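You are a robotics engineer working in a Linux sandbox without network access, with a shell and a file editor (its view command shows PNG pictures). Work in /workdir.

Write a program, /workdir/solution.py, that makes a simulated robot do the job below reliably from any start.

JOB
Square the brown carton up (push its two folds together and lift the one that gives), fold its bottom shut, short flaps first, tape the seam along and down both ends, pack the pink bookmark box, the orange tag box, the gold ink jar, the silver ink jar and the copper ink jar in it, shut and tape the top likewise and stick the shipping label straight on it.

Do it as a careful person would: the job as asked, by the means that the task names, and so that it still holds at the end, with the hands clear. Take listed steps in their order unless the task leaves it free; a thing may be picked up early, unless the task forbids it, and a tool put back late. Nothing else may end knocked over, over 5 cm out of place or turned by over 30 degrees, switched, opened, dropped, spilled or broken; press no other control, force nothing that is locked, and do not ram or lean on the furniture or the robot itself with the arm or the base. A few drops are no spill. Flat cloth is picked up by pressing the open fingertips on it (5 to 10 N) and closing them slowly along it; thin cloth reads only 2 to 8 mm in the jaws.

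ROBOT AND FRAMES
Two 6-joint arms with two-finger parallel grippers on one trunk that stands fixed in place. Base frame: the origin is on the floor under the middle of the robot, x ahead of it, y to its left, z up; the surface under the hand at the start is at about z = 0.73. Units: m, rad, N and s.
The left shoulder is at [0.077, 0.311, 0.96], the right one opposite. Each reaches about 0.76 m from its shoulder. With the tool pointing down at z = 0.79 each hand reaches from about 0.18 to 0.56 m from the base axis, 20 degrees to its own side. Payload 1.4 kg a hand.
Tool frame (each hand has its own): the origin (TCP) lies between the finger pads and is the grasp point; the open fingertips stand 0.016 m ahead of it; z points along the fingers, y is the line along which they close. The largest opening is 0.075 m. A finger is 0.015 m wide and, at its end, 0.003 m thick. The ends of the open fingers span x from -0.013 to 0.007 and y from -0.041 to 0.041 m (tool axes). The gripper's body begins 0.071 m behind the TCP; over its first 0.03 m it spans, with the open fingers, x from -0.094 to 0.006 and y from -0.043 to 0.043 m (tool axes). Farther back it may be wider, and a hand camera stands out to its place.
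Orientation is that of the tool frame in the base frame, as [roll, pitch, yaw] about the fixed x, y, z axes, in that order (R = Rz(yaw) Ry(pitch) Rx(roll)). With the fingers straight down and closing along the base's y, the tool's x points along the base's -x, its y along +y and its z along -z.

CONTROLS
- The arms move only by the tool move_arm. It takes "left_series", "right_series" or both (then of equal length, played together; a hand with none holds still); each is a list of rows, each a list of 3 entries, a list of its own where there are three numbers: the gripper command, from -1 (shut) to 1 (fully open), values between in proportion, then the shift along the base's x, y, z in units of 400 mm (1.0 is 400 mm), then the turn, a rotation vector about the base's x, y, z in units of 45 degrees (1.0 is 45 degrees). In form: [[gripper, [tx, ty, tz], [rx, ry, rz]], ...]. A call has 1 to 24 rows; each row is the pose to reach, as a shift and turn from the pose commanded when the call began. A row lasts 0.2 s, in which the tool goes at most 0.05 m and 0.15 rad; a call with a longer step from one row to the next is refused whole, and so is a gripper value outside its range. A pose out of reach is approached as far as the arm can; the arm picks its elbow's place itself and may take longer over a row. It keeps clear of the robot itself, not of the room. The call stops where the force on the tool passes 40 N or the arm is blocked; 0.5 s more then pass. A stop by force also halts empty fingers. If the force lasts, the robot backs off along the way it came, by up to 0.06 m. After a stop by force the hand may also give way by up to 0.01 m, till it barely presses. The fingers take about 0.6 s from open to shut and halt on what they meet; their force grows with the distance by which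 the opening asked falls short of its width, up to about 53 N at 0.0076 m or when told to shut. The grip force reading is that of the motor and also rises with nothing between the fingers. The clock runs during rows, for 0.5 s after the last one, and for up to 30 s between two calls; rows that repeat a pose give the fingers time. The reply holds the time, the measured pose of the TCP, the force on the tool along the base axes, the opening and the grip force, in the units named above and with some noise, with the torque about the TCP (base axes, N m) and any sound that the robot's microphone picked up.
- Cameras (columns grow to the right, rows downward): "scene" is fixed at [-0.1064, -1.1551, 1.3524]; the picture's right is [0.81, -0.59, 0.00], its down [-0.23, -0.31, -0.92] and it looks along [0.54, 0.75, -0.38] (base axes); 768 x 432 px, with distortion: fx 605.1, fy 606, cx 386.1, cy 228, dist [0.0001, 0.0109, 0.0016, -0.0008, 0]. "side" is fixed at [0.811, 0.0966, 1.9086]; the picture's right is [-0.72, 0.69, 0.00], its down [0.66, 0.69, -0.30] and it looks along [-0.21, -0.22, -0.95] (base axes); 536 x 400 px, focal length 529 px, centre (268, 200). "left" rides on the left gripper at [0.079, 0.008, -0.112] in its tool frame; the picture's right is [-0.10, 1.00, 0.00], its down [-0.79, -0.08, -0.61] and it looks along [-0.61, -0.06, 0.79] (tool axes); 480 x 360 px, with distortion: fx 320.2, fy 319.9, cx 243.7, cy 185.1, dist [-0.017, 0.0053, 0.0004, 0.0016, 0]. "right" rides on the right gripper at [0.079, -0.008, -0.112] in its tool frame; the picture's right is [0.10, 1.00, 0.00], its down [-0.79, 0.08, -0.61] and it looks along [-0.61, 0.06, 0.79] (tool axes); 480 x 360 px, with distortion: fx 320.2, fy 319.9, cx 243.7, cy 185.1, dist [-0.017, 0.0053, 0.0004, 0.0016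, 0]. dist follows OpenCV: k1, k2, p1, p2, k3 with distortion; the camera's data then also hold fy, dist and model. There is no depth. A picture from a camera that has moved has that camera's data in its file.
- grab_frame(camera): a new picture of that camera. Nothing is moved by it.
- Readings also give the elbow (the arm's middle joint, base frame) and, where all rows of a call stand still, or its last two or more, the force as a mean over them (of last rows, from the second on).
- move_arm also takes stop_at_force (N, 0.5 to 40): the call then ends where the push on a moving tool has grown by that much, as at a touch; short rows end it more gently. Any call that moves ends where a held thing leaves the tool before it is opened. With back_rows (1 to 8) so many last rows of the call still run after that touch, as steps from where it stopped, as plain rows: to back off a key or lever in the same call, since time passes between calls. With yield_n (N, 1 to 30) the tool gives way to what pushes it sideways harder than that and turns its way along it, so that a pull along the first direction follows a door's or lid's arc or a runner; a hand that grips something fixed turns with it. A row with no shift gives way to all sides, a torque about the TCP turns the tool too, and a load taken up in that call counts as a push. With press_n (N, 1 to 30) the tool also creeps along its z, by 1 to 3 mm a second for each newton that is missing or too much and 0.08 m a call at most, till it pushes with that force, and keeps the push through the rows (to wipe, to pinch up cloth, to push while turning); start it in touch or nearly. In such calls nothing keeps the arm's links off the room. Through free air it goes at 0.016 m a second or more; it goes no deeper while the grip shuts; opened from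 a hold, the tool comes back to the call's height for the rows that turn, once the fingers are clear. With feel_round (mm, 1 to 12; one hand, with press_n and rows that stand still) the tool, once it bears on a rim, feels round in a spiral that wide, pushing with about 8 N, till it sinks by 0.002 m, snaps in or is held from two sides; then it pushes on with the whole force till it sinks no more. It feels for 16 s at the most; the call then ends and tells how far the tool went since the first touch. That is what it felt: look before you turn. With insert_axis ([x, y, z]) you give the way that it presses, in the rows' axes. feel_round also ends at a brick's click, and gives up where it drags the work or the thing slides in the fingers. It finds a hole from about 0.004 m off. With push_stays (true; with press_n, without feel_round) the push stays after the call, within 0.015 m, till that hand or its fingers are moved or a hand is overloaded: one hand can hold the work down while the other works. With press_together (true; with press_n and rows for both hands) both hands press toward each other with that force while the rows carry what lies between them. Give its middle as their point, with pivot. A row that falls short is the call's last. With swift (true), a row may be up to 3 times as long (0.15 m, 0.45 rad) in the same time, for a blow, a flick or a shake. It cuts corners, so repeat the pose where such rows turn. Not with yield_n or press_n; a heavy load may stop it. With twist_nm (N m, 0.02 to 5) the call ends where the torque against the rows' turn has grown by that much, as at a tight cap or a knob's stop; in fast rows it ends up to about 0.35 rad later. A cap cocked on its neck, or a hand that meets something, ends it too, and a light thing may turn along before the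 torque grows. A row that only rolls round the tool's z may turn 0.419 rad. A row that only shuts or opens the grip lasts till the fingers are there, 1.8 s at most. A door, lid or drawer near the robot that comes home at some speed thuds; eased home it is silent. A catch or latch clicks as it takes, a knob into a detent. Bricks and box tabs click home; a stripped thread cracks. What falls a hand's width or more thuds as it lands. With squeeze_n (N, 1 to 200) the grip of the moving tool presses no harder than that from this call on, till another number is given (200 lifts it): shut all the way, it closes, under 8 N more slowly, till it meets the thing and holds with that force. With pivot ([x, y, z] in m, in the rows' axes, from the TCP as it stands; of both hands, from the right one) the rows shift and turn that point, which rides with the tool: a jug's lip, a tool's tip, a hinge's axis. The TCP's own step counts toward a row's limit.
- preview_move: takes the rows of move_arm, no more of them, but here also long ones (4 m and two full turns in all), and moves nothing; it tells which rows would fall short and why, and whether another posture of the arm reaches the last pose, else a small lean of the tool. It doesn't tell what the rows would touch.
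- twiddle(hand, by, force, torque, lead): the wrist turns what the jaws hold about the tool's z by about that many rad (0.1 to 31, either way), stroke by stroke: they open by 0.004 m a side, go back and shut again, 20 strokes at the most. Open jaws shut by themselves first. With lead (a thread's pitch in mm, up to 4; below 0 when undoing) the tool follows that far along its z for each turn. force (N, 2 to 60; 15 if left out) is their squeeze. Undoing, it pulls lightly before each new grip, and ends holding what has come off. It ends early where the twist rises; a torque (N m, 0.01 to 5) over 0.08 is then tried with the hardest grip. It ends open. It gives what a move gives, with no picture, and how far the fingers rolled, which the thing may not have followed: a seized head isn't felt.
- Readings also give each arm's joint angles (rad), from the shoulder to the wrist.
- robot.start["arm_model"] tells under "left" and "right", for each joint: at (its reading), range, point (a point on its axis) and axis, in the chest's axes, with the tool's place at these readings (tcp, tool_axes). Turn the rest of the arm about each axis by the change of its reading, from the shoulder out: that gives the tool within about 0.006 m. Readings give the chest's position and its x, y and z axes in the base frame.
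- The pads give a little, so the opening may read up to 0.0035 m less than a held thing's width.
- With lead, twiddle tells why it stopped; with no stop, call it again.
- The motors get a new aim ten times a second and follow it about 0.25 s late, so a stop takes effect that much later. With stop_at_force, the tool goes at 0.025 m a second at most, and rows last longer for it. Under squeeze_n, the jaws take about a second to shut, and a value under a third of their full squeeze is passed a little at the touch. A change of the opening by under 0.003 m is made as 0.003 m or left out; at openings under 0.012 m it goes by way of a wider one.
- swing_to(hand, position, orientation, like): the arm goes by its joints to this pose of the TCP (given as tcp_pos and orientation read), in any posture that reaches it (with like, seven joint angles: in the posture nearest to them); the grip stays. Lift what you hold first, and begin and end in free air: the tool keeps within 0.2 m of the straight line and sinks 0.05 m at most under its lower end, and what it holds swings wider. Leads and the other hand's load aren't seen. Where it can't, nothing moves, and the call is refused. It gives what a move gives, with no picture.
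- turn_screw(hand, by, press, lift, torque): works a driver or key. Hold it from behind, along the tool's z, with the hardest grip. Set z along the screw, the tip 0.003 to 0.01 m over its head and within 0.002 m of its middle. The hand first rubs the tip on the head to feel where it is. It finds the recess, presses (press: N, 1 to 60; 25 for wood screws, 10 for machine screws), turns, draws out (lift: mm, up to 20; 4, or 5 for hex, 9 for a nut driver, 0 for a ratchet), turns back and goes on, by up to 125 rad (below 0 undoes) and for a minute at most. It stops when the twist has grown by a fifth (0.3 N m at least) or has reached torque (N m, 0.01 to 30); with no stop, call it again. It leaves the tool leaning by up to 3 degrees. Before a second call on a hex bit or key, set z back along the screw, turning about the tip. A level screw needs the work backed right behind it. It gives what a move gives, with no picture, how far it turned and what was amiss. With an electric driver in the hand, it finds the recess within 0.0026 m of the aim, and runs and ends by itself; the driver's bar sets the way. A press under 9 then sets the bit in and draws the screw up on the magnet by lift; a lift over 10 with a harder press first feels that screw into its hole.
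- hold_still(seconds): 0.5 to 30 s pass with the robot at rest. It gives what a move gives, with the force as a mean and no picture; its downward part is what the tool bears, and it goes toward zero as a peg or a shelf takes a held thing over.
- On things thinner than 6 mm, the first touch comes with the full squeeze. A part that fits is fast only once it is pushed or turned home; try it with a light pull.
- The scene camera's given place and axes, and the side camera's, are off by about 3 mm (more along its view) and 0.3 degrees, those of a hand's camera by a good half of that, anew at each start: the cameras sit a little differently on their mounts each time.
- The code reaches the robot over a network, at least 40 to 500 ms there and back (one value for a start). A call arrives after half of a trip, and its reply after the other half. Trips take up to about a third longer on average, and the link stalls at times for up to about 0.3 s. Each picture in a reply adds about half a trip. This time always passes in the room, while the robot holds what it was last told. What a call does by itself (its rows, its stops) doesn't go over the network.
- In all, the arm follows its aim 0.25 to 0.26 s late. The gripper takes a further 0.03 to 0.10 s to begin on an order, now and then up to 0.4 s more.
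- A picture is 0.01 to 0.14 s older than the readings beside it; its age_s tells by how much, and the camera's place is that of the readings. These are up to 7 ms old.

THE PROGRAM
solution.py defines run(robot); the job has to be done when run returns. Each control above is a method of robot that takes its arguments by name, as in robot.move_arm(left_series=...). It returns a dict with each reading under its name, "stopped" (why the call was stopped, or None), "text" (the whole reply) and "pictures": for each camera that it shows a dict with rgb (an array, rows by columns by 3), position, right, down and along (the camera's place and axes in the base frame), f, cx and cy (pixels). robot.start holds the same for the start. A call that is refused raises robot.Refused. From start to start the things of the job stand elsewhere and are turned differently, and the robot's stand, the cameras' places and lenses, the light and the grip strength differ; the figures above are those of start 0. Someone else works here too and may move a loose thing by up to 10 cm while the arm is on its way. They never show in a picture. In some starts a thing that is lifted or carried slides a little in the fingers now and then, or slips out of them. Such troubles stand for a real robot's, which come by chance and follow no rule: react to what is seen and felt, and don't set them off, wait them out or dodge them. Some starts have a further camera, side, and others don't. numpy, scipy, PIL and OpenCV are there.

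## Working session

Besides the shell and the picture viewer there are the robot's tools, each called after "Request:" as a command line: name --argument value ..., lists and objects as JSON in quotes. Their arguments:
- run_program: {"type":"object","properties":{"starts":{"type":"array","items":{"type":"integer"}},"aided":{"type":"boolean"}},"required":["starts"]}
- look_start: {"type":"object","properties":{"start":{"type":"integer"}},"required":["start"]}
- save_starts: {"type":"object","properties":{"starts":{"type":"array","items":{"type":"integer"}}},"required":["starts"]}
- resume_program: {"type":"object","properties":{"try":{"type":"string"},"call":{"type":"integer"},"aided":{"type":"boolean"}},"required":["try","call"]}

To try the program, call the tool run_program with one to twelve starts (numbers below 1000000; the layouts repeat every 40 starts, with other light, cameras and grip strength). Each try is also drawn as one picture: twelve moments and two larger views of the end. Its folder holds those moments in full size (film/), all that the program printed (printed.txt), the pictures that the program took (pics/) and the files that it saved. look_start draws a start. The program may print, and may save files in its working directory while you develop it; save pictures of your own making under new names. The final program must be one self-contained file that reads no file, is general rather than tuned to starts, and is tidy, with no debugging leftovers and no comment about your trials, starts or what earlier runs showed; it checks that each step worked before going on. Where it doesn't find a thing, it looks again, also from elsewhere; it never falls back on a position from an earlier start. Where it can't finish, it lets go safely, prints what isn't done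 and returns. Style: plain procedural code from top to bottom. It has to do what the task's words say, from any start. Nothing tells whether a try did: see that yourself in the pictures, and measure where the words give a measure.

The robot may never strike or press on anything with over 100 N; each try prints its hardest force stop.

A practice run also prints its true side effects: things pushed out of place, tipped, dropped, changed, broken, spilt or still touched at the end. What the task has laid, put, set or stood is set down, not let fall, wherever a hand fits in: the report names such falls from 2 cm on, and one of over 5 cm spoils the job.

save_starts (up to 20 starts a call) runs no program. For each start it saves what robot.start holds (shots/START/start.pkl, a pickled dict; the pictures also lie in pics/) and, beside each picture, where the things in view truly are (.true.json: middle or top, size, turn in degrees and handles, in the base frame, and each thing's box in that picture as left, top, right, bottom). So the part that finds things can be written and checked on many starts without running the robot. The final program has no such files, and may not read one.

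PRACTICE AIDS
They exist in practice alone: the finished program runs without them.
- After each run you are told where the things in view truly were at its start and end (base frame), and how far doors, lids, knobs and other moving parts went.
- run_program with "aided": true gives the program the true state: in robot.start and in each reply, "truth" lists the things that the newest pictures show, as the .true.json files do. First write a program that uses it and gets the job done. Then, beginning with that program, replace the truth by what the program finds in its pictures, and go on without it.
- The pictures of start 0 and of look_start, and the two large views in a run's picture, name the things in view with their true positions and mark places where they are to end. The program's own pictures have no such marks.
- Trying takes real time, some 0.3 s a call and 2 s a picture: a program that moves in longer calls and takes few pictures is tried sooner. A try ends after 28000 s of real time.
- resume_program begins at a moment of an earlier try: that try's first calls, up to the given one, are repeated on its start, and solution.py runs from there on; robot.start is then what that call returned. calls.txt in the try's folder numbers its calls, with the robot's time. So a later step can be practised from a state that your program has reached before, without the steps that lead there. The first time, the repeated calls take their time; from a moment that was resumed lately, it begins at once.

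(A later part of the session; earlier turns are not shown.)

```bash
cd /workdir && cat src/carton.py src/dbg.py exp/common.py src/square.py src/turn.py
```

```text
# ---------------------------------------------------------------- the carton's model

LONG, WIDE, TALL, CARD, FLAP = 0.22, 0.15, 0.101, 0.0035, 0.0763


def carton(middle, axes, opened, flaps):
    """Axes: along the long walls, across them, bottom to top. Flaps: four at the bottom, four at the top, in degrees inward."""
    return {'middle': np.asarray(middle, float), 'axes': axes, 'opened': float(opened), 'flaps': np.asarray(flaps, float)}


def folds(c):
    """The middles of the four folds; wall k runs from fold k to the next, and walls 0 and 2 are the long ones."""
    u, v, _ = c['axes'].T
    half = WIDE / 2 * (np.sin(np.radians(c['opened'])) * v - np.cos(np.radians(c['opened'])) * u)
    return c['middle'] + np.array([-LONG / 2 * u - half, LONG / 2 * u - half, LONG / 2 * u + half, -LONG / 2 * u + half])


def hinge(c, k):
    """Middle of the hinge of flap k, with the directions along it, out of the wall and out of the carton's end."""
    a, b = folds(c)[[k % 4, (k + 1) % 4]]
    along, end = unit(b - a), c['axes'][:, 2] * (1 if k > 3 else -1)
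    out = cross(along, c['axes'][:, 2])
    return (a + b) / 2 + out * CARD / 2 + end * (0.047 if k % 2 else 0.051), along, out, end


def flap_frame(c, k, angle=None):
    """The hinge of flap k, the direction from it to the flap's edge and the flap's outer normal."""
    at, _, out, end = hinge(c, k)
    a = np.radians(c['flaps'][k] if angle is None else angle)
    return at, np.cos(a) * end - np.sin(a) * out, np.cos(a) * out + np.sin(a) * end


def plates(c):
    """The four walls and the eight flaps as boxes."""
    walls, flaps = [], []
    for k in range(8):
        at, along, out, end = hinge(c, k)
        _, reach, normal = flap_frame(c, k)
        half = (WIDE if k % 2 else LONG) / 2
        flaps.append(box(at + reach * FLAP / 2, np.stack([along, reach, normal], 1), [half - 0.003, FLAP / 2, CARD / 2]))
        if k < 4:
            walls.append(box(at - end * ((at - c['middle']) @ end), np.stack([along, end, out], 1), [half, TALL / 2, CARD / 2]))
    return walls + flaps


def moved(c, turn=np.eye(3), about=None, by=0):
    about = c['middle'] if about is None else about
    return dict(c, middle=about + turn @ (c['middle'] - about) + by, axes=turn @ c['axes'])


def corners(boxes):
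    signs = np.array([[x, y, z] for x in (-1, 1) for y in (-1, 1) for z in (-1, 1)])
    return np.vstack([middle + (signs * half) @ axes.T for middle, axes, half in boxes])


def on_table(c):
    return moved(c, by=(TABLE - corners(plates(c))[:, 2].min()) * EZ)


def note_carton(c):
    S['carton'], S['things']['carton'] = c, plates(c)
import pickle
REC = open('rec.pkl', 'wb')
LOG = open('log.txt', 'w')
np.set_printoptions(precision=4, suppress=True, linewidth=200, legacy='1.25')


def log(*a):
    print(*a, file=LOG, flush=True)


def slim(r):
    return {k: v for k, v in r.items() if k != 'pictures'}


def dump(*a):
    pickle.dump(a, REC)
    REC.flush()


def mine():
    return {k: v for k, v in S.items() if k not in ('robot', 'last', 'axes', 'n', 'cache')}


def trace(r, plan):
    S['n'] = S.get('n', 0) + 1
    dump('move', S['n'], slim(r), mine(), list(plan))
    for h in plan:
        g, G = goal(h)
        log('  #%d %s' % (S['n'], h[0]), (tip(h) * 1000).round(0), 'e', ((tip(h) - g - G @ S['point'][h]) * 1000).round(0), 'F', np.round(r[h + '_wrist_force']), 'w%.1f/%.0f' % (1000 * r[h + '_gripper_width'], r[h + '_finger_force']), (r['stopped'] or '')[:70])
    for line in r['text'].split('\n'):
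        if not line.startswith(('t:', 'stop', 'left_', 'right_', 'chest', 'left joints', 'right joints')) and line:
            log('     !', line)


def snap(*cams):
    for cam in cams:
        S['n'] = S.get('n', 0) + 1
        r = S['robot'].grab_frame(camera=cam)
        dump('snap', S['n'], cam, r['pictures'][cam], slim(S['last']), r.get('truth'), {h: np.copy(S['fault'][h]) for h in HANDS})
        if r.get('truth'):
            S['last']['truth'] = r['truth']
    return r['pictures'][cam]


def truth():
    t = S['last'].get('truth') or []
    t = t['things'] if isinstance(t, dict) else t
    return {x['name']: x for x in t}


def state(tag=''):
    t = truth()
    log('   >', '#%d' % S['n'], tag, '; '.join('%s %s' % (n[13:].replace(' flap', '').replace('bottom', 'b').replace('top', 't'), x['now']) for n, x in sorted(t.items()) if 'now' in x and abs(x['now']) > 0.5), [(x['centre'], x['yaw'], x['tilt']) for n, x in t.items() if n == 'brown carton'])


def wait(t):
    S['n'] = S.get('n', 0) + 1
    S['last'] = S['robot'].hold_still(seconds=t)


def mark(name):
    wait(0.5)
    dump('move', S['n'], slim(S['last']), mine(), [])
    log('MARK', name, S['n'])


def resume(robot, run, n):
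    begin(robot)
    f = open('/workdir/runs/%s/rec.pkl' % run, 'rb')
    while True:
        try:
            r = pickle.load(f)
        except EOFError:
            break
        if r[0] == 'move' and r[1] <= n:
            S.update(r[3])
    S['n'] = n
    log('resumed', run, n, robot.start.get('t'))



def fault37():
    S['fault']['right'] = np.r_[np.radians([-0.2,-0.4,1.4,1.1,-0.8,5.7]), .0105-.0002,0,-.0007, np.radians([-.2,-.35])]
    S['fault']['left'] = np.r_[np.radians([0.6,2.0,-0.9,4.9,-2.0,8.2]), .0155-.001,.001,-.001, np.radians([-.35,-1.4])]

def lean(az, tilt):
    a, t = np.radians([az, tilt])
    return vec(np.cos(a) * np.sin(t), np.sin(a) * np.sin(t), -np.cos(t))

SIDES = ('front', 'left', 'back', 'right')

def true_carton(*cams):
    """the carton in its own labelling, from the truth"""
    import os
    if os.environ.get('DRY') and 'carton' in S: return S['carton']
    t = dict(truth())
    for cam in cams:
        snap(cam); t.update(truth())
    c = S.get('own') or carton([0, 0, 0], np.eye(3), 2, np.zeros(8))
    c = carton([0, 0, 0], np.eye(3), c['opened'], c['flaps'].copy())
    for n, s, o in (('back', -1, 180), ('left', 1, 0), ('right', 1, 0)):
        if 'brown carton %s wall' % n in t: c['opened'] = o + s * t['brown carton %s wall' % n]['now']
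    names = ['brown carton %s wall' % s for s in SIDES] + ['brown carton %s %s flap' % (s, e) for e in ('bottom', 'top') for s in SIDES]
    names[0] = 'brown carton'
    for k in range(8):
        if names[4 + k] in t: c['flaps'][k] = t[names[4 + k]]['now']
    P, Q = [], []
    for i, (n, b) in enumerate(zip(names, plates(c))):
        if n in t:
            P.append(b[0]); Q.append(t[n]['centre'])
            if i > 3: P.append(hinge(c, i - 4)[0]); Q.append(t[n]['pivot'])
    P, Q = np.array(P), np.array(Q)
    R = Rotation.align_vectors(Q - Q.mean(0), P - P.mean(0))[0].as_matrix()
    c.update(axes=R, middle=Q.mean(0) - R @ P.mean(0))
    S['own'] = c
    log('   > #%d carton' % S.get('n', 0), (c['middle'] * 1000).round(0), 'u', R[:, 0].round(2), 'w', R[:, 2].round(2), 'open %.0f' % c['opened'], c['flaps'].round(0), 'fit %.1f n%d' % (1000 * np.abs(P @ R.T + c['middle'] - Q).max(), len(P)))
    return c

def yawed(deg):
    return rot(EZ, deg)

def true_things(t):
    for n, k in (('pink bookmark box', 'pink'), ('orange tag box', 'orange'), ('gold ink jar', 'gold'), ('silver ink jar', 'silver'), ('copper ink jar', 'copper')):
        if n in t: S['things'][k] = [box(t[n]['centre'], yawed(t[n]['yaw']), vec(*t[n]['size']) / 2)]

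def things37():
    S['things'].update(pink=[box([.385,.105,.746], yawed(-90), [.08,.028,.012])], orange=[box([.47,.105,.75], yawed(-90), [.055,.0275,.016])],
        gold=[box([.548,.169,.754], np.eye(3), [.02,.02,.02])], silver=[box([.548,.105,.754], np.eye(3), [.02,.02,.02])], copper=[box([.548,.041,.754], np.eye(3), [.02,.02,.02])],
        tray=[box([.465,.105,.735], np.eye(3), [.125,.1,.005])], feeder=[box([.70,.04,.768], np.eye(3), [.075,.05,.038])],
        gun=[box([.569,-.545,.758], yawed(10), [.056,.056,.028]), box([.45,-.59,.755], yawed(10), [.07,.012,.02]), box([.66,-.57,.758], yawed(10), [.03,.03,.028])],
        board=[box([.85,-.2,.85], np.eye(3), [.1,.25,.15])])

def true_gun(*cams):
    t = dict(truth())
    for cam in cams:
        snap(cam); t.update(truth())
    for n, x in t.items():
        if 'tape' in n: log('   > #%d' % S.get('n', 0), {k: v for k, v in x.items() if k not in ('box',)})
    if 'red tape gun' in t:
        x = t['red tape gun']
        return lying_gun(vec(*x['centre']) + yawed(x['yaw']) @ vec(.039, .005, 0), x['yaw'])

NAMES = {'pink': 'pink bookmark box', 'orange': 'orange tag box', 'gold': 'gold ink jar', 'silver': 'silver ink jar', 'copper': 'copper ink jar'}

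def true_items(name, *cams):
    import os
    if os.environ.get('DRY'):
        if name not in S['things']:
            c = S['carton']; a = seam(c, 1)[1]; A = np.stack([a, cross(EZ, a), EZ], 1)
            note_item(name, c['middle'] * vec(1, 1, 0) + (FLOOR + SIZES[name][2] / 2) * EZ + A @ BERTHS[name], A)
        return
    t = {}
    for cam in cams + ('side', 'scene'):
        snap(cam); t.update(truth())
        if NAMES[name] in t: break
    c = S['carton']; a = seam(c, 1)[1]; A = np.stack([a, cross(EZ, a), EZ], 1)
    for n, full in NAMES.items():
        if full in t:
            x = t[full]; note_item(n, x['centre'], yawed(x['yaw']))
            if n == name or np.linalg.norm((x['centre'] - c['middle'])[:2]) < .12: log('   > item', n, x['centre'], x['yaw'], x['tilt'], 'in carton', (1000 * (x['centre'] - c['middle']) @ A).round(0))


# ---------------------------------------------------------------- squaring the carton up

FACE = vec(0.007, 0, 0.016)


def stop_pose(foot, u, lean, tilt, height):
    """The left fingers as a stop at the carton's left fold."""
    return touching(foot + height * EZ, rot(cross(u, EZ), -lean) @ rot(u, -tilt) @ frame(-EZ, cross(EZ, u)), -EZ)


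def lifter_pose(foot, u, opened, lean, tilt):
    """The flat of the right fingers leaning over the fold that gives."""
    a = np.radians(opened)
    fold = foot - LONG * u + WIDE * (np.sin(a) * EZ - np.cos(a) * u) - min(opened / 15, 1) * (0.002 * EZ + 0.003 * u)
    return tip_at(fold + 0.001 * EZ, rot(cross(u, EZ), -lean) @ frame(-EZ, u) @ rot(EX, tilt), FACE)


def diagonal_push(u, opened, force, down):
    a = np.radians(opened)
    slope = min(np.tan(0.6 * a), WIDE * np.sin(a) / (LONG + WIDE * np.cos(a))) if opened < 90 else 0.7
    return -force * u - down * EZ, force * (u - slope * EZ)


def square_up(place, yaw):
    c, boxes = S['carton'], obstacles('carton')[1:]
    u = c['axes'][:, 0]
    foot, u2 = folds(c)[1] * vec(1, 1, 0) + TABLE * EZ + 0.001 * u, heading(yaw)
    foot2 = place + TABLE * EZ + LONG / 2 * u2
    S['point']['right'] = FACE
    (stop, _), cost = easiest('left', [((lean - 20) / 40 + abs(tilt - 5) / 40, [(*stop_pose(foot, u, lean, tilt, h), lean, tilt) for h in (0, 0.04)])
                                       for lean in (20, 30, 40) for tilt in (5, 15, 25, 35)], boxes, 0)
    lifter, cost2 = easiest('right', [(abs(tilt) / 40, [(*lifter_pose(foot, u, a, 14, tilt), tilt) for a in (0, 75)]) for tilt in range(-40, 41, 10)], boxes, 0)
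    lean, tilt, spin = stop[2], stop[3], lifter[0][2]
    late, cost3 = easiest('right', [(abs(t) / 80, [(*lifter_pose(foot2, u2, a, l, t), t) for a, l in ((75, 5), (100, 14), (135, 25))]) for t in range(-50, 51, 10)], boxes, 0)
    log('square', lean, tilt, spin, late[0][2], cost, cost2, cost3)

    def at(gap, height, rise):
        return dict(left=[stop_pose(foot + gap * u, u, lean, tilt, height)], right=[shifted(lifter_pose(foot, u, 0, 14, spin), rise * EZ - gap * u)])

    for hand, way in at(0.02, 0.04, 0.04).items():
        S['grip'][hand] = -1
        travel(hand, way[0])
    move(**at(0.014, 0.008, 0.009), step=0.015)
    settle(*HANDS, tries=2)
    move(**at(0.014, -0.004, 0), step=0.003)
    push(left=-3 * EZ)
    move(**at(0, -0.002, 0), step=0.003)
    push(left=-8 * u - 3 * EZ, right=6 * u)
    go('right', *at(0, 0, 0.023)['right'], step=0.005)
    push(left=-26 * u - 8 * EZ, right=26 * u)
    for opened, force in ((15, 26), (20, 22), (25, 18), (30, 15), (40, 10), (50, 7), (60, 5), (75, 4)):
        left, right = diagonal_push(u, opened, force, 2 + force / 5)
        move(left=[stop_pose(foot, u, lean, tilt, -0.002) + (left,)], right=[lifter_pose(foot, u, opened, 14, spin) + (right,)], step=0.01, rest=0)
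    true_carton('scene')

    def bent(t, opened, force, off=0):
        way = heading(bearing(u) + t * wrap(yaw - bearing(u)))
        left, right = diagonal_push(way, opened, force, 0)
        late_lean = np.interp(opened, [80, 100, 135], [14 - 9 * t, 14, 25])
        return dict(left=[stop_pose(foot + (foot2 - foot) * t, way, max(lean, np.interp(opened, [75, 90], [0, 62])), tilt + (5 - tilt) * t, np.interp(opened, [75, 90], [0.004, 0.02])) + (left,)],
                    right=[shifted(lifter_pose(foot + (foot2 - foot) * t, way, opened, late_lean, spin + (late[0][2] - spin) * t), off * EZ) + (right,)])

    for t, opened in ((0.1, 75), (0.4, 75), (0.7, 75), (1, 75), (1, 90), (1, 105), (1, 120), (1, 135)):
        move(**bent(t, opened, 4), step=0.01, rest=0)
        if opened in (75, 135): true_carton('scene')
    wait(2)
    for opened, off in ((120, 0), (105, 0.002), (95, 0.008), (90, 0.018)):
        move(**bent(1, opened, 0, off), step=0.01, rest=0)
    move(left=[shifted(goal('left'), 0.04 * u2 + 0.03 * EZ)], right=[shifted(goal('right'), 0.01 * EZ - 0.04 * u2)])
    S['point']['right'] = TIP


# ---------------------------------------------------------------- turning the carton over

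def lay_down(place, yaw):
    """Clasps the standing carton between the two hands' fingertips and lifts it, so that it swings onto its far wall."""
    c = S['carton']
    along = seam(c, 0)[1]
    spot = c['axes'].T @ (0.042 * cross(along, EZ) - 0.022 * EZ)
    turn = wrap(yaw - bearing(along), 180)
    start, end = c['middle'] + c['axes'] @ spot, place + rot(EZ, turn) @ rot(along, -90) @ c['axes'] @ spot
    states = []
    for tipped, share, lift in ((0, 0, 0), (25, 0, 0), (50, 0, 0.006), (105, 0.5, 0.03), (105, 1, 0.03), (90, 1, 0)):
        s = on_table(moved(c, rot(EZ, turn * share) @ rot(along, -tipped)))
        states.append((moved(s, by=(start + (end - start) * share - s['middle'] - s['axes'] @ spot) * vec(1, 1, 0) + lift * EZ), rot(EZ, turn * share) @ along))
    ways, sides = {}, {'left': 1, 'right': -1}
    for hand, side in sides.items():
        S['grip'][hand] = -1
        stages = [touches(s['middle'] + s['axes'] @ spot - side * (LONG / 2 + CARD) * line, side * line, boxes=obstacles('carton'), soft=plates(s), force=6 * line)
                  for s, line in states]
        for i in (0, -1):
            stages[i]['off'] = -0.03 * side * states[i][1]
        ways[hand], cost = plan(hand, stages)
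        log('clasp', hand, round(cost, 1), [(R[:, 2].round(2), R[:, 0].round(1)) for p, R in ways[hand][::len(states) - 1]])

    def at(i, gap=0.0, force=0):
        return {h: [shifted(ways[h][i], -gap * side * states[i][1]) + (force * side * states[i][1],)] for h, side in sides.items()}

    for hand, way in at(0, 0.025).items():
        travel(hand, way[0][:2])
    settle(*HANDS, tries=1)
    move(**at(0, 0.002), step=0.01, rest=0)
    for i in range(len(states)):
        move(**at(i, 0, 6), step=0.01, turn=0.08, rest=8 if i == 2 else 1)
        t = true_carton('scene'); log('   fingers in carton', [(1000 * t['axes'].T @ (tip(h) - t['middle'])).round(0) for h in HANDS])
    move(**at(-1))
    move(**at(-1, 0.03), step=0.015)
    note_carton(states[-1][0])


def swinging(c, axis, angle, place, yaw):
    """States of a carton that is lifted, tipped about a level axis, turned by yaw and set down at a place."""
    def state(share, lift):
        s = on_table(moved(c, rot(EZ, yaw * share ** 1.5) @ rot(axis, angle * min(1, 1.15 * share))))
        return moved(s, by=(place - c['middle']) * vec(1, 1, 0) * share + lift * EZ)

    count = int(max(abs(angle), abs(yaw)) / 20) + 2
    return [c] + [state(i / count, 0.018) for i in range(count + 1)] + [state(1, 0)]


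def flap_holds(hand, states, flaps):
    """The easiest way to take the carton through its states by one of these flaps: cost and tool poses, the first and last off the flap."""
    best, c, boxes = (np.inf, None), states[0], obstacles('carton')
    for k in flaps:
        at, reach, normal = flap_frame(c, k)
        spots = [at + reach * (FLAP - 0.018) + hinge(c, k)[1] * side for side in (-0.025, 0, 0.025)]
        p, R = [np.concatenate(part) for part in zip(*[pinches(spot, normal, 0)['poses'] for spot in spots])]
        off = p + 0.05 * reach - 0.02 * R[..., 2]
        cost = sum(pose_costs(hand, at, R, boxes + plates(c), None, 0.035) for at in (p, off)) + 100 * (R[..., 2] @ reach > -0.3)
        p, off, R, cost = p[cost < 20], off[cost < 20], R[cost < 20], cost[cost < 20]
        way = [(s['middle'] + (at - c['middle']) @ c['axes'] @ s['axes'].T, s['axes'] @ c['axes'].T @ R)
               for s, at in [(c, off)] + [(s, p) for s in states] + [(states[-1], off)]]
        if len(cost):
            cost = cost + np.max([pose_costs(hand, p, R, boxes) for p, R in way], 0)
            i = cost.argmin()
            best = min(best, (cost[i], [(p[i], R[i]) for p, R in way]), key=lambda b: b[0])
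    return best


def take_round(choices, flaps):
    """Takes the carton by a flap through the easiest of several lists of states."""
    (cost, way), states = min(((flap_holds('right', states, flaps), states) for states in choices), key=lambda b: b[0][0])
    log('round', cost, [i for i, s in enumerate(choices) if s is states], way and [way[i][1][:, 2].round(2) for i in (0, -1)])
    open_to('right', 0.035)
    travel('right', way[0])
    settle('right', tries=1)
    go('right', way[1], step=0.02)
    grip('right', 0, rows=4, squeeze_n=15)
    go('right', *way[2:-2], step=0.02, turn=0.1)
    true_carton('scene')
    go('right', shifted(way[-2], -0.003 * EZ), step=0.006)
    grip('right', 0.035, squeeze_n=200)
    go('right', way[-1], step=0.02)
    note_carton(states[-1])


def stand_up(end, place):
    """Stands the lying carton at a place with this end up."""
    c = S['carton']
    axis = cross(hinge(c, 4 * end)[3], EZ)
    take_round([swinging(c, axis, 90, place, yaw) for yaw in range(-150, -90, 10)], range(4 * end, 4 * end + 4))


def slew(end, place, yaw):
    """Brings the standing carton to a place, its long walls along yaw."""
    c = S['carton']
    take_round([swinging(c, EX, 0, place, wrap(yaw - bearing(c['axes'][:, 0]), 180))], range(4 * end, 4 * end + 4))
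```

```bash
cd /workdir && cat src/flaps.py src/gun.py
```

```text
# ---------------------------------------------------------------- folding the flaps

def bent(c, flaps, angle):
    angles = c['flaps'].copy()
    angles[list(flaps)] = angle
    return dict(c, flaps=angles)


def squared(c, k):
    """The carton once it is square, the wall of flap k having kept its middle."""
    s = dict(c, opened=90.0)
    return moved(s, by=hinge(c, k)[0] - hinge(s, k)[0])


def tuck_way(hand, c, k, steps, sweep):
    """The easiest way to take flap k between the fingers and fold it through steps of flap angle, hand angle and opening.
    Gives the poses, the first two of which lead to the flap, and the point of the outer finger that bears on it."""
    s, other = squared(c, k), S['want'][OTHER[hand]]
    at, reach, normal = flap_frame(s, k, 0)
    axis, along = cross(normal, reach), hinge(s, k)[1]
    spots = [0.054 * reach + along * side for side in np.linspace(-1, 1, 9) * (0.052 if k % 2 else 0.08)]
    p0, R0 = [np.concatenate(part) for part in zip(*[pinches(spot, normal, 0)['poses'] for spot in spots])]
    keep = R0[..., 2] @ reach < -0.3
    p0, R0 = p0[keep], R0[keep]
    corner = np.where(R0[..., 0] @ reach < 0, 0.007, -0.004)[:, None] * EX + 0.016 * EZ
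    lead = (R0 @ corner[..., None])[..., 0]
    now = rot(EZ, bearing(hinge(c, k)[1]) - bearing(along)) @ rot(axis, c['flaps'][k])
    way = [(at + (p0 - lead + back * (0.04 * reach - 0.015 * R0[..., 2])) @ now.T, now @ R0) for back in (1, 0)]
    costs = [pose_costs(hand, p, R, obstacles('carton') + plates(c), other, 0.04) for p, R in way]
    for flap, angle, opening in steps:
        p = at + (p0 + CARD / 2 * normal) @ rot(axis, flap).T - (lead + opening / 2 * normal) @ rot(axis, angle).T
        way.append((p, rot(axis, angle) @ R0))
        rest = [b for i, b in enumerate(plates(s)) if i != 4 + k]
        costs.append(pose_costs(hand, *way[-1], obstacles('carton'), other, opening, soft=rest))
    costs.append(pose_costs(hand, *way[-1], obstacles('carton') + sweep, None, opening))
    i = (np.max(costs, 0) + 0.1 * np.sum(costs, 0)).argmin()
    log('tuck', k, np.array(costs)[:, i].round(1), (p0[i] @ along).round(3), R0[i][:, 2].round(2), R0[i][:, 0].round(2))
    return [(p[i], R[i]) for p, R in way], corner[i], np.sign(R0[i][:, 1] @ normal) * EY


def tuck(hand, k, last, sweep=()):
    """Bends a flap in between the fingers, then opens them and pushes it on to its last angle with the outer one."""
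    c, most = S['carton'], 55 if k % 2 else 50
    held = [(a, a, CARD) for a in np.linspace(c['flaps'][k], most, 5)]
    pushed = [(most + 5, most, 0.013), (most + 12, most - 5, 0.02), (most + 20, most - 14, 0.028), (most + 29, most - 25, 0.035)]
    pushed += [((85 + last) / 2, 20, 0.035), (last, 15, 0.035)] if k % 2 else [(last, 12, 0.035)]
    (near, start, *way), corner, outer = tuck_way(hand, c, k, held + pushed, list(sweep))
    open_to(hand, 0.04)
    travel(hand, near)
    settle(hand, tries=1)
    go(hand, start, step=0.02)
    grip(hand, 0, rows=4, squeeze_n=40)
    go(hand, way[0] + (-2 * EZ,), *way[1:5], turn=0.08)
    true_carton('scene')
    for (angle, _, opening), pose in zip(pushed, way[5:]):
        open_to(hand, opening)
        S['point'][hand] = corner + opening / 2 * outer
        go(hand, pose + (-(4 if k % 2 else 6) / np.sin(np.radians(angle)) * EZ,), step=0.01, turn=0.08, rest=0)
        settle(hand, tol=0.004, tries=2)
        true_carton('scene')
    note_carton(bent(squared(c, k), [k], last))
    note_carton(true_carton('scene', 'side'))
    return way[-2]


def leave_flap(hand, k, above):
    S['trim'][hand] *= 0
    out = hinge(S['carton'], k)[2]
    go(hand, shifted(above, 0.004 * EZ) + (0 * EZ,), shifted(above, 0.03 * EZ + 0.005 * out), step=0.008)
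    S['point'][hand] = TIP
    withdraw(hand, (hinge(S['carton'], k)[0][2] + 0.1 - tip(hand)[2]) * EZ + 0.01 * out)
    note_carton(bent(S['carton'], [k], 0.55 * S['carton']['flaps'][k] - 5))
    note_carton(true_carton('scene', 'side'))


def crease(k):
    """Pushes a short flap into the carton and pinches it against its wall, so that it stays down."""
    c = S['carton']
    at, along, out, end = hinge(c, k)
    p, R = [np.concatenate(part) for part in zip(*[pinches(at + along * side, out, 0)['poses'] for side in np.arange(-0.045, 0.046, 0.015)])]
    p, R = p[R[..., 2] @ end < -0.7] - 0.016 * R[R[..., 2] @ end < -0.7][..., 2], R[R[..., 2] @ end < -0.7]
    steps = [(0.07, 0.008, 0.075), (0.025, 0.008, 0.075), (0, 0.016, 0.075), (-0.032, 0.02, 0.075), (-0.032, 0.012, 0.045), (-0.032, 0.004, 0.02), (-0.032, 0.003, 0.006)]
    boxes = obstacles('carton') + [b for i, b in enumerate(plates(c)) if i not in (4 + k, k % 4)]
    costs = [pose_costs('right', p + height * end - inward * out, R, boxes, None, opening) for height, inward, opening in steps]
    i = (np.max(costs, 0) + 0.1 * np.sum(costs, 0)).argmin()
    log('crease', k, np.array(costs)[:, i].round(1), ((p[i] + 0.016 * R[i][:, 2] - at) @ along).round(3), R[i][:, 2].round(2), R[i][:, 0].round(2))
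    way = [(p[i] + height * end - inward * out, R[i]) for height, inward, _ in steps]
    open_to('right', 0.075)
    travel('right', way[0])
    settle('right', tries=1)
    S['point']['right'] = vec(0.001, -0.038 * np.sign(R[i][:, 1] @ out), 0.016)
    go('right', way[1], way[2] + (-3 * EZ,), way[3] + (-4 * EZ,), step=0.01)
    true_carton('scene', 'side')
    for j in (4, 5, 6):
        open_to('right', steps[j][2])
        go('right', way[j] + (-2 * EZ,), step=0.005, rest=2)
        true_carton('scene', 'side')
    for j in (5, 4, 3):
        open_to('right', steps[j][2])
        go('right', way[j], step=0.005)
    true_carton('scene', 'side')
    go('right', way[2] + (0 * EZ,), way[1], step=0.006)
    go('right', way[0])
    S['point']['right'] = TIP
    note_carton(bent(c, [k], 88))
    note_carton(true_carton('scene', 'side'))


def seam(c, end):
    """The middle of the shut end's outer face and the direction along it, away from the left arm."""
    u = c['axes'][:, 0]
    return (hinge(c, 4 * end)[0] + hinge(c, 4 * end + 2)[0]) / 2 + CARD / 2 * EZ, u * np.sign(u @ (c['middle'] - shoulder('left')))


def press_flaps(end):
    """The left hand's open fingers, one on each long flap, press both shut and stay there."""
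    c = S['carton']
    middle, along = seam(c, end)
    corner = vec(0.007, 0, 0.016)
    R = frame(along - EZ, -EZ)
    spot = middle - 0.09 * along
    open_to('left', 0.075)
    travel('left', tip_at(spot + 0.075 * EZ, R, corner))
    settle('left', tries=2)
    S['point']['left'] = corner
    for height, opening, force in ((0.045, 0.075, 1), (0.035, 0.07, 7), (0.022, 0.055, 10), (0.01, 0.04, 11), (0, 0.03, 11)):
        open_to('left', opening)
        go('left', tip_at(spot + height * EZ, R, corner) + (-force * EZ,), step=0.01)
        true_carton('scene')
    note_carton(bent(c, range(4 * end, 4 * end + 4), 90))
    note_carton(true_carton('side'))


def bear(hand, spots, force, others, sweep=()):
    """Presses down on the easiest of some spots of the carton, clear of the other arm at these joint angles."""
    p, R = [np.concatenate(part) for part in zip(*[touching(spot, tool_axes(), -EZ) for spot in spots])]
    boxes = obstacles('carton') + list(sweep)
    cost = np.max([pose_costs(hand, p, R, boxes, q, 0, plates(S['carton'])) for q in others], 0) + 3 * (1 + R[:, 2, 2]) ** 2
    cost += pose_costs(hand, p + 0.04 * EZ, R, boxes)
    hold = p[cost.argmin()], R[cost.argmin()]
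    log('bear', cost.min(), hold[1][:, 2].round(2), hold[1][:, 0].round(2))
    S['point'][hand], S['grip'][hand] = TIP, -1
    travel(hand, shifted(hold, 0.035 * EZ))
    settle(hand, tries=1)
    go(hand, shifted(hold, 0.004 * EZ), step=0.01, rest=0)
    go(hand, hold + (-force * EZ,))


def lift_off(hand, by=0.03 * EZ):
    go(hand, shifted(goal(hand), by) + (0 * EZ,), step=0.01)
    S['point'][hand] = TIP


def sweep_of(k):
    return [plates(bent(S['carton'], [k], a))[4 + k] for a in (0, 20, 35, 50, 65, 80)]


def fold_flaps(end):
    """The near short flap is creased so that it stays down; the right hand holds the far one, then the first long one, while the left folds on."""
    c = S['carton']
    along = seam(c, end)[1]
    across = cross(EZ, along)
    near, far = sorted((4 * end + 1, 4 * end + 3), key=lambda k: hinge(c, k)[0] @ along)
    second, first = sorted((4 * end, 4 * end + 2), key=lambda k: hinge(c, k)[0] @ across)
    if not S.get('skip'):
        leave_flap('right', near, tuck('right', near, 120))
        crease(near)
        mark('creased')
        above = tuck('right', far, 98, sweep_of(first))
        mark('held')
    else:
        above = shifted(goal('right'), .007 * EZ)
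    above_first = tuck('left', first, 86)
    leave_flap('right', far, above)
    note_carton(bent(S['carton'], [far], 90))
    middle = seam(S['carton'], end)[0]
    bear('right', [middle + s * along + 0.028 * across for s in (0.03, 0.055)], 9, [S['want']['left']], sweep_of(second))
    leave_flap('left', first, above_first)
    note_carton(bent(S['carton'], [first], 90))
    mark('first')
    leave_flap('left', second, tuck('left', second, 86))
    press_flaps(end)
    lift_off('right')


# ---------------------------------------------------------------- the tape gun

ROLLER, ROLLER_RADIUS = vec(0.104, -0.051, 0), 0.012
GUN_BALLS = np.array([[0, 0, 0, 0.056], [0.104, -0.051, 0.013, 0.014], [0.104, -0.051, -0.013, 0.014], [0.08, -0.035, 0, 0.024]]
                     + [[x, -0.025, 0, 0.018] for x in (-0.125, -0.15, -0.175)])


def lying_gun(place, yaw):
    """The gun's frame: the roll's middle, x along the handle to the nose, z along the roll's axis."""
    return vec(place[0], place[1], TABLE + 0.029), rot(EZ, yaw)


def note_gun(gun):
    p, G = S['gun'] = gun
    S['things']['gun'] = [box(p, G, [0.05, 0.05, 0.027]), box(p + G @ vec(0.085, -0.04, 0), G, [0.032, 0.024, 0.027]),
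                          box(p + G @ vec(-0.125, -0.025, 0), G, [0.065, 0.011, 0.015])]


def gun_hold(side, slant, spot=-0.08):
    """The tool's pose on the handle, in the gun's frame; its camera is toward the nose where side is 1."""
    R = rot(EY, -slant) @ frame(-EZ, side * EX)
    return tip_at(vec(spot, -0.025, -0.016), R)


def within(outer, inner):
    return outer[0] + outer[1] @ inner[0], outer[1] @ inner[1]


def gun_at(roller, toward, lean):
    """The gun in use: its handle leans from upright by lean, toward the wall where the tape begins."""
    G = rot(cross(toward, EZ), lean) @ np.stack([-EZ, toward, cross(toward, EZ)], 1)
    return roller - G @ ROLLER, G


def beyond(outer, inner):
    """The frame in which inner is the pose that outer is in the base frame."""
    R = outer[1] @ inner[1].T
    return outer[0] - R @ inner[0], R


def grasp_gun(hold):
    start = within(S['gun'], hold)
    open_to('right', 0.05)
    travel('right', shifted(start, 0.055 * EZ))
    settle('right', tries=1)
    go('right', shifted(start, 0.015 * EZ), step=0.02)
    go('right', start, step=0.005)
    settle('right', tries=1)
    grip('right', 0, rows=5, squeeze_n=200)
    S['hold'] = beyond((np.zeros(3), np.eye(3)), hold)
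    S['held']['right'] = np.c_[S['hold'][0] + GUN_BALLS[:, :3] @ S['hold'][1].T, GUN_BALLS[:, 3]]
    S['load']['right'] = np.r_[S['hold'][0] + S['hold'][1] @ vec(-0.01, -0.015, 0), 4.5]
    S['things'].pop('gun')


def drop_gun(gun):
    end = beyond(gun, S['hold'])
    go('right', shifted(end, 0.012 * EZ), step=0.02)
    S['load']['right'] = np.zeros(4)
    go('right', end, step=0.004)
    grip('right', 0.05)
    S['held']['right'] = np.zeros((0, 4))
    go('right', shifted(end, 0.055 * EZ))
    note_gun(gun)


def roller_pose(end, along, height, lean):
    middle, toward = seam(S['carton'], end)
    return beyond(gun_at(middle + along * toward + height * EZ, toward, lean), S['hold'])


def roller_to(place, lean, force, **kw):
    along = seam(S['carton'], 0)[1]
    if not go('right', beyond(gun_at(place, along, lean), S['hold']) + (force,), **kw):
        raise Trouble('the tape gun was stopped')
    return tip('right') - place


def roll_face(start, ahead, into, stations, edge=None):
    """Rolls along a face of the carton through stations of distance, lean and force, following the face where it is felt.
    From the distance edge on it creeps till the roller sinks round the corner, and gives the start on the next face."""
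    level = 0
    for gone, lean, force in stations:
        sunk = roller_to(start + gone * ahead + level * into, lean, force * into, step=0.012) @ into
        log('     off %.0f level %.0f sunk %.0f' % (1000 * gone, 1000 * level, 1000 * sunk), 'miss', (1000 * (tip('right') - start - gone * ahead - level * into) @ shaft(S['carton'])[0]).round(0), 'F', (S['last']['right_wrist_force'] @ shaft(S['carton'])[0]).round(0))
        if edge is None or gone < edge:
            level += np.sign(sunk) * np.clip(abs(sunk) - 0.003, 0, 0.008)
        elif sunk > 0.007:
            return start + ahead * ((tip('right') - start) @ ahead) + (level + ROLLER_RADIUS) * into
    if edge is not None:
        raise Trouble('the tape gun did not come round the carton\'s edge')
    return start + gone * ahead + level * into


def creep(start, lean, force):
    return [(start + 0.0045 * i, lean, force) for i in range(13)]


def tape(end):
    """One stroke: up the far wall, along the seam and down the near wall, where the tape is torn off."""
    middle, along = seam(S['carton'], end)
    S['point']['right'] = S['hold'][0] + S['hold'][1] @ ROLLER
    start = middle + (LONG / 2 + CARD + ROLLER_RADIUS) * along - 0.055 * EZ
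    travel('right', beyond(gun_at(start + 0.045 * along + 0.06 * EZ, along, 0), S['hold']))
    roller_to(start + 0.03 * along, -10, 0 * EZ, step=0.02)
    settle('right', tries=1)
    roller_to(start + 0.008 * along, -10, 0 * EZ, step=0.008, rest=0)
    start = roll_face(start, EZ, -along, [(0, -10, 5), (0.018, -10, 5), (0.034, -10, 5)] + creep(0.041, -8, 2.5), 0.04)
    start = roll_face(start, -along, -EZ, [(0, -3, 5), (0.004, 0, 8), (0.03, 8, 8), (0.07, 10, 8), (0.113, 12, 8)])
    true_carton('scene')
    lift_off('left', 0.03 * EZ - 0.01 * along)
    stroke = [beyond(gun_at(middle - s * along + z * EZ, along, lean), S['hold']) for s, z, lean in ((0, 0.012, 12), (0.06, 0.012, 32), (0.12, 0.012, 50), (0.13, -0.06, 54))]
    bear('left', [middle + s * along + 0.058 * cross(EZ, along) for s in (-0.085, -0.06, -0.03)], 11, [joints('right', *pose) for pose in stroke])
    mark('steady')
    start = roll_face(start, -along, -EZ, [(0.03, 23, 8), (0.06, 35, 8), (0.085, 45, 7)] + creep(0.094, 47, 4), 0.096)
    start = roll_face(start, -EZ, along, [(0, 51, 6), (0.003, 54, 6), (0.015, 54, 6), (0.032, 54, 6), (0.048, 54, 6)])
    true_carton('scene')
    roller_to(start - 0.004 * along, 54, 0 * EZ, rest=0)
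    roller_to(start - 0.05 * along + 0.015 * EZ, 54, 0 * EZ, step=0.008)
    true_carton('scene')
    go('right', shifted(goal('right'), 0.09 * EZ))
    lift_off('left')
    S['point']['right'] = TIP
```

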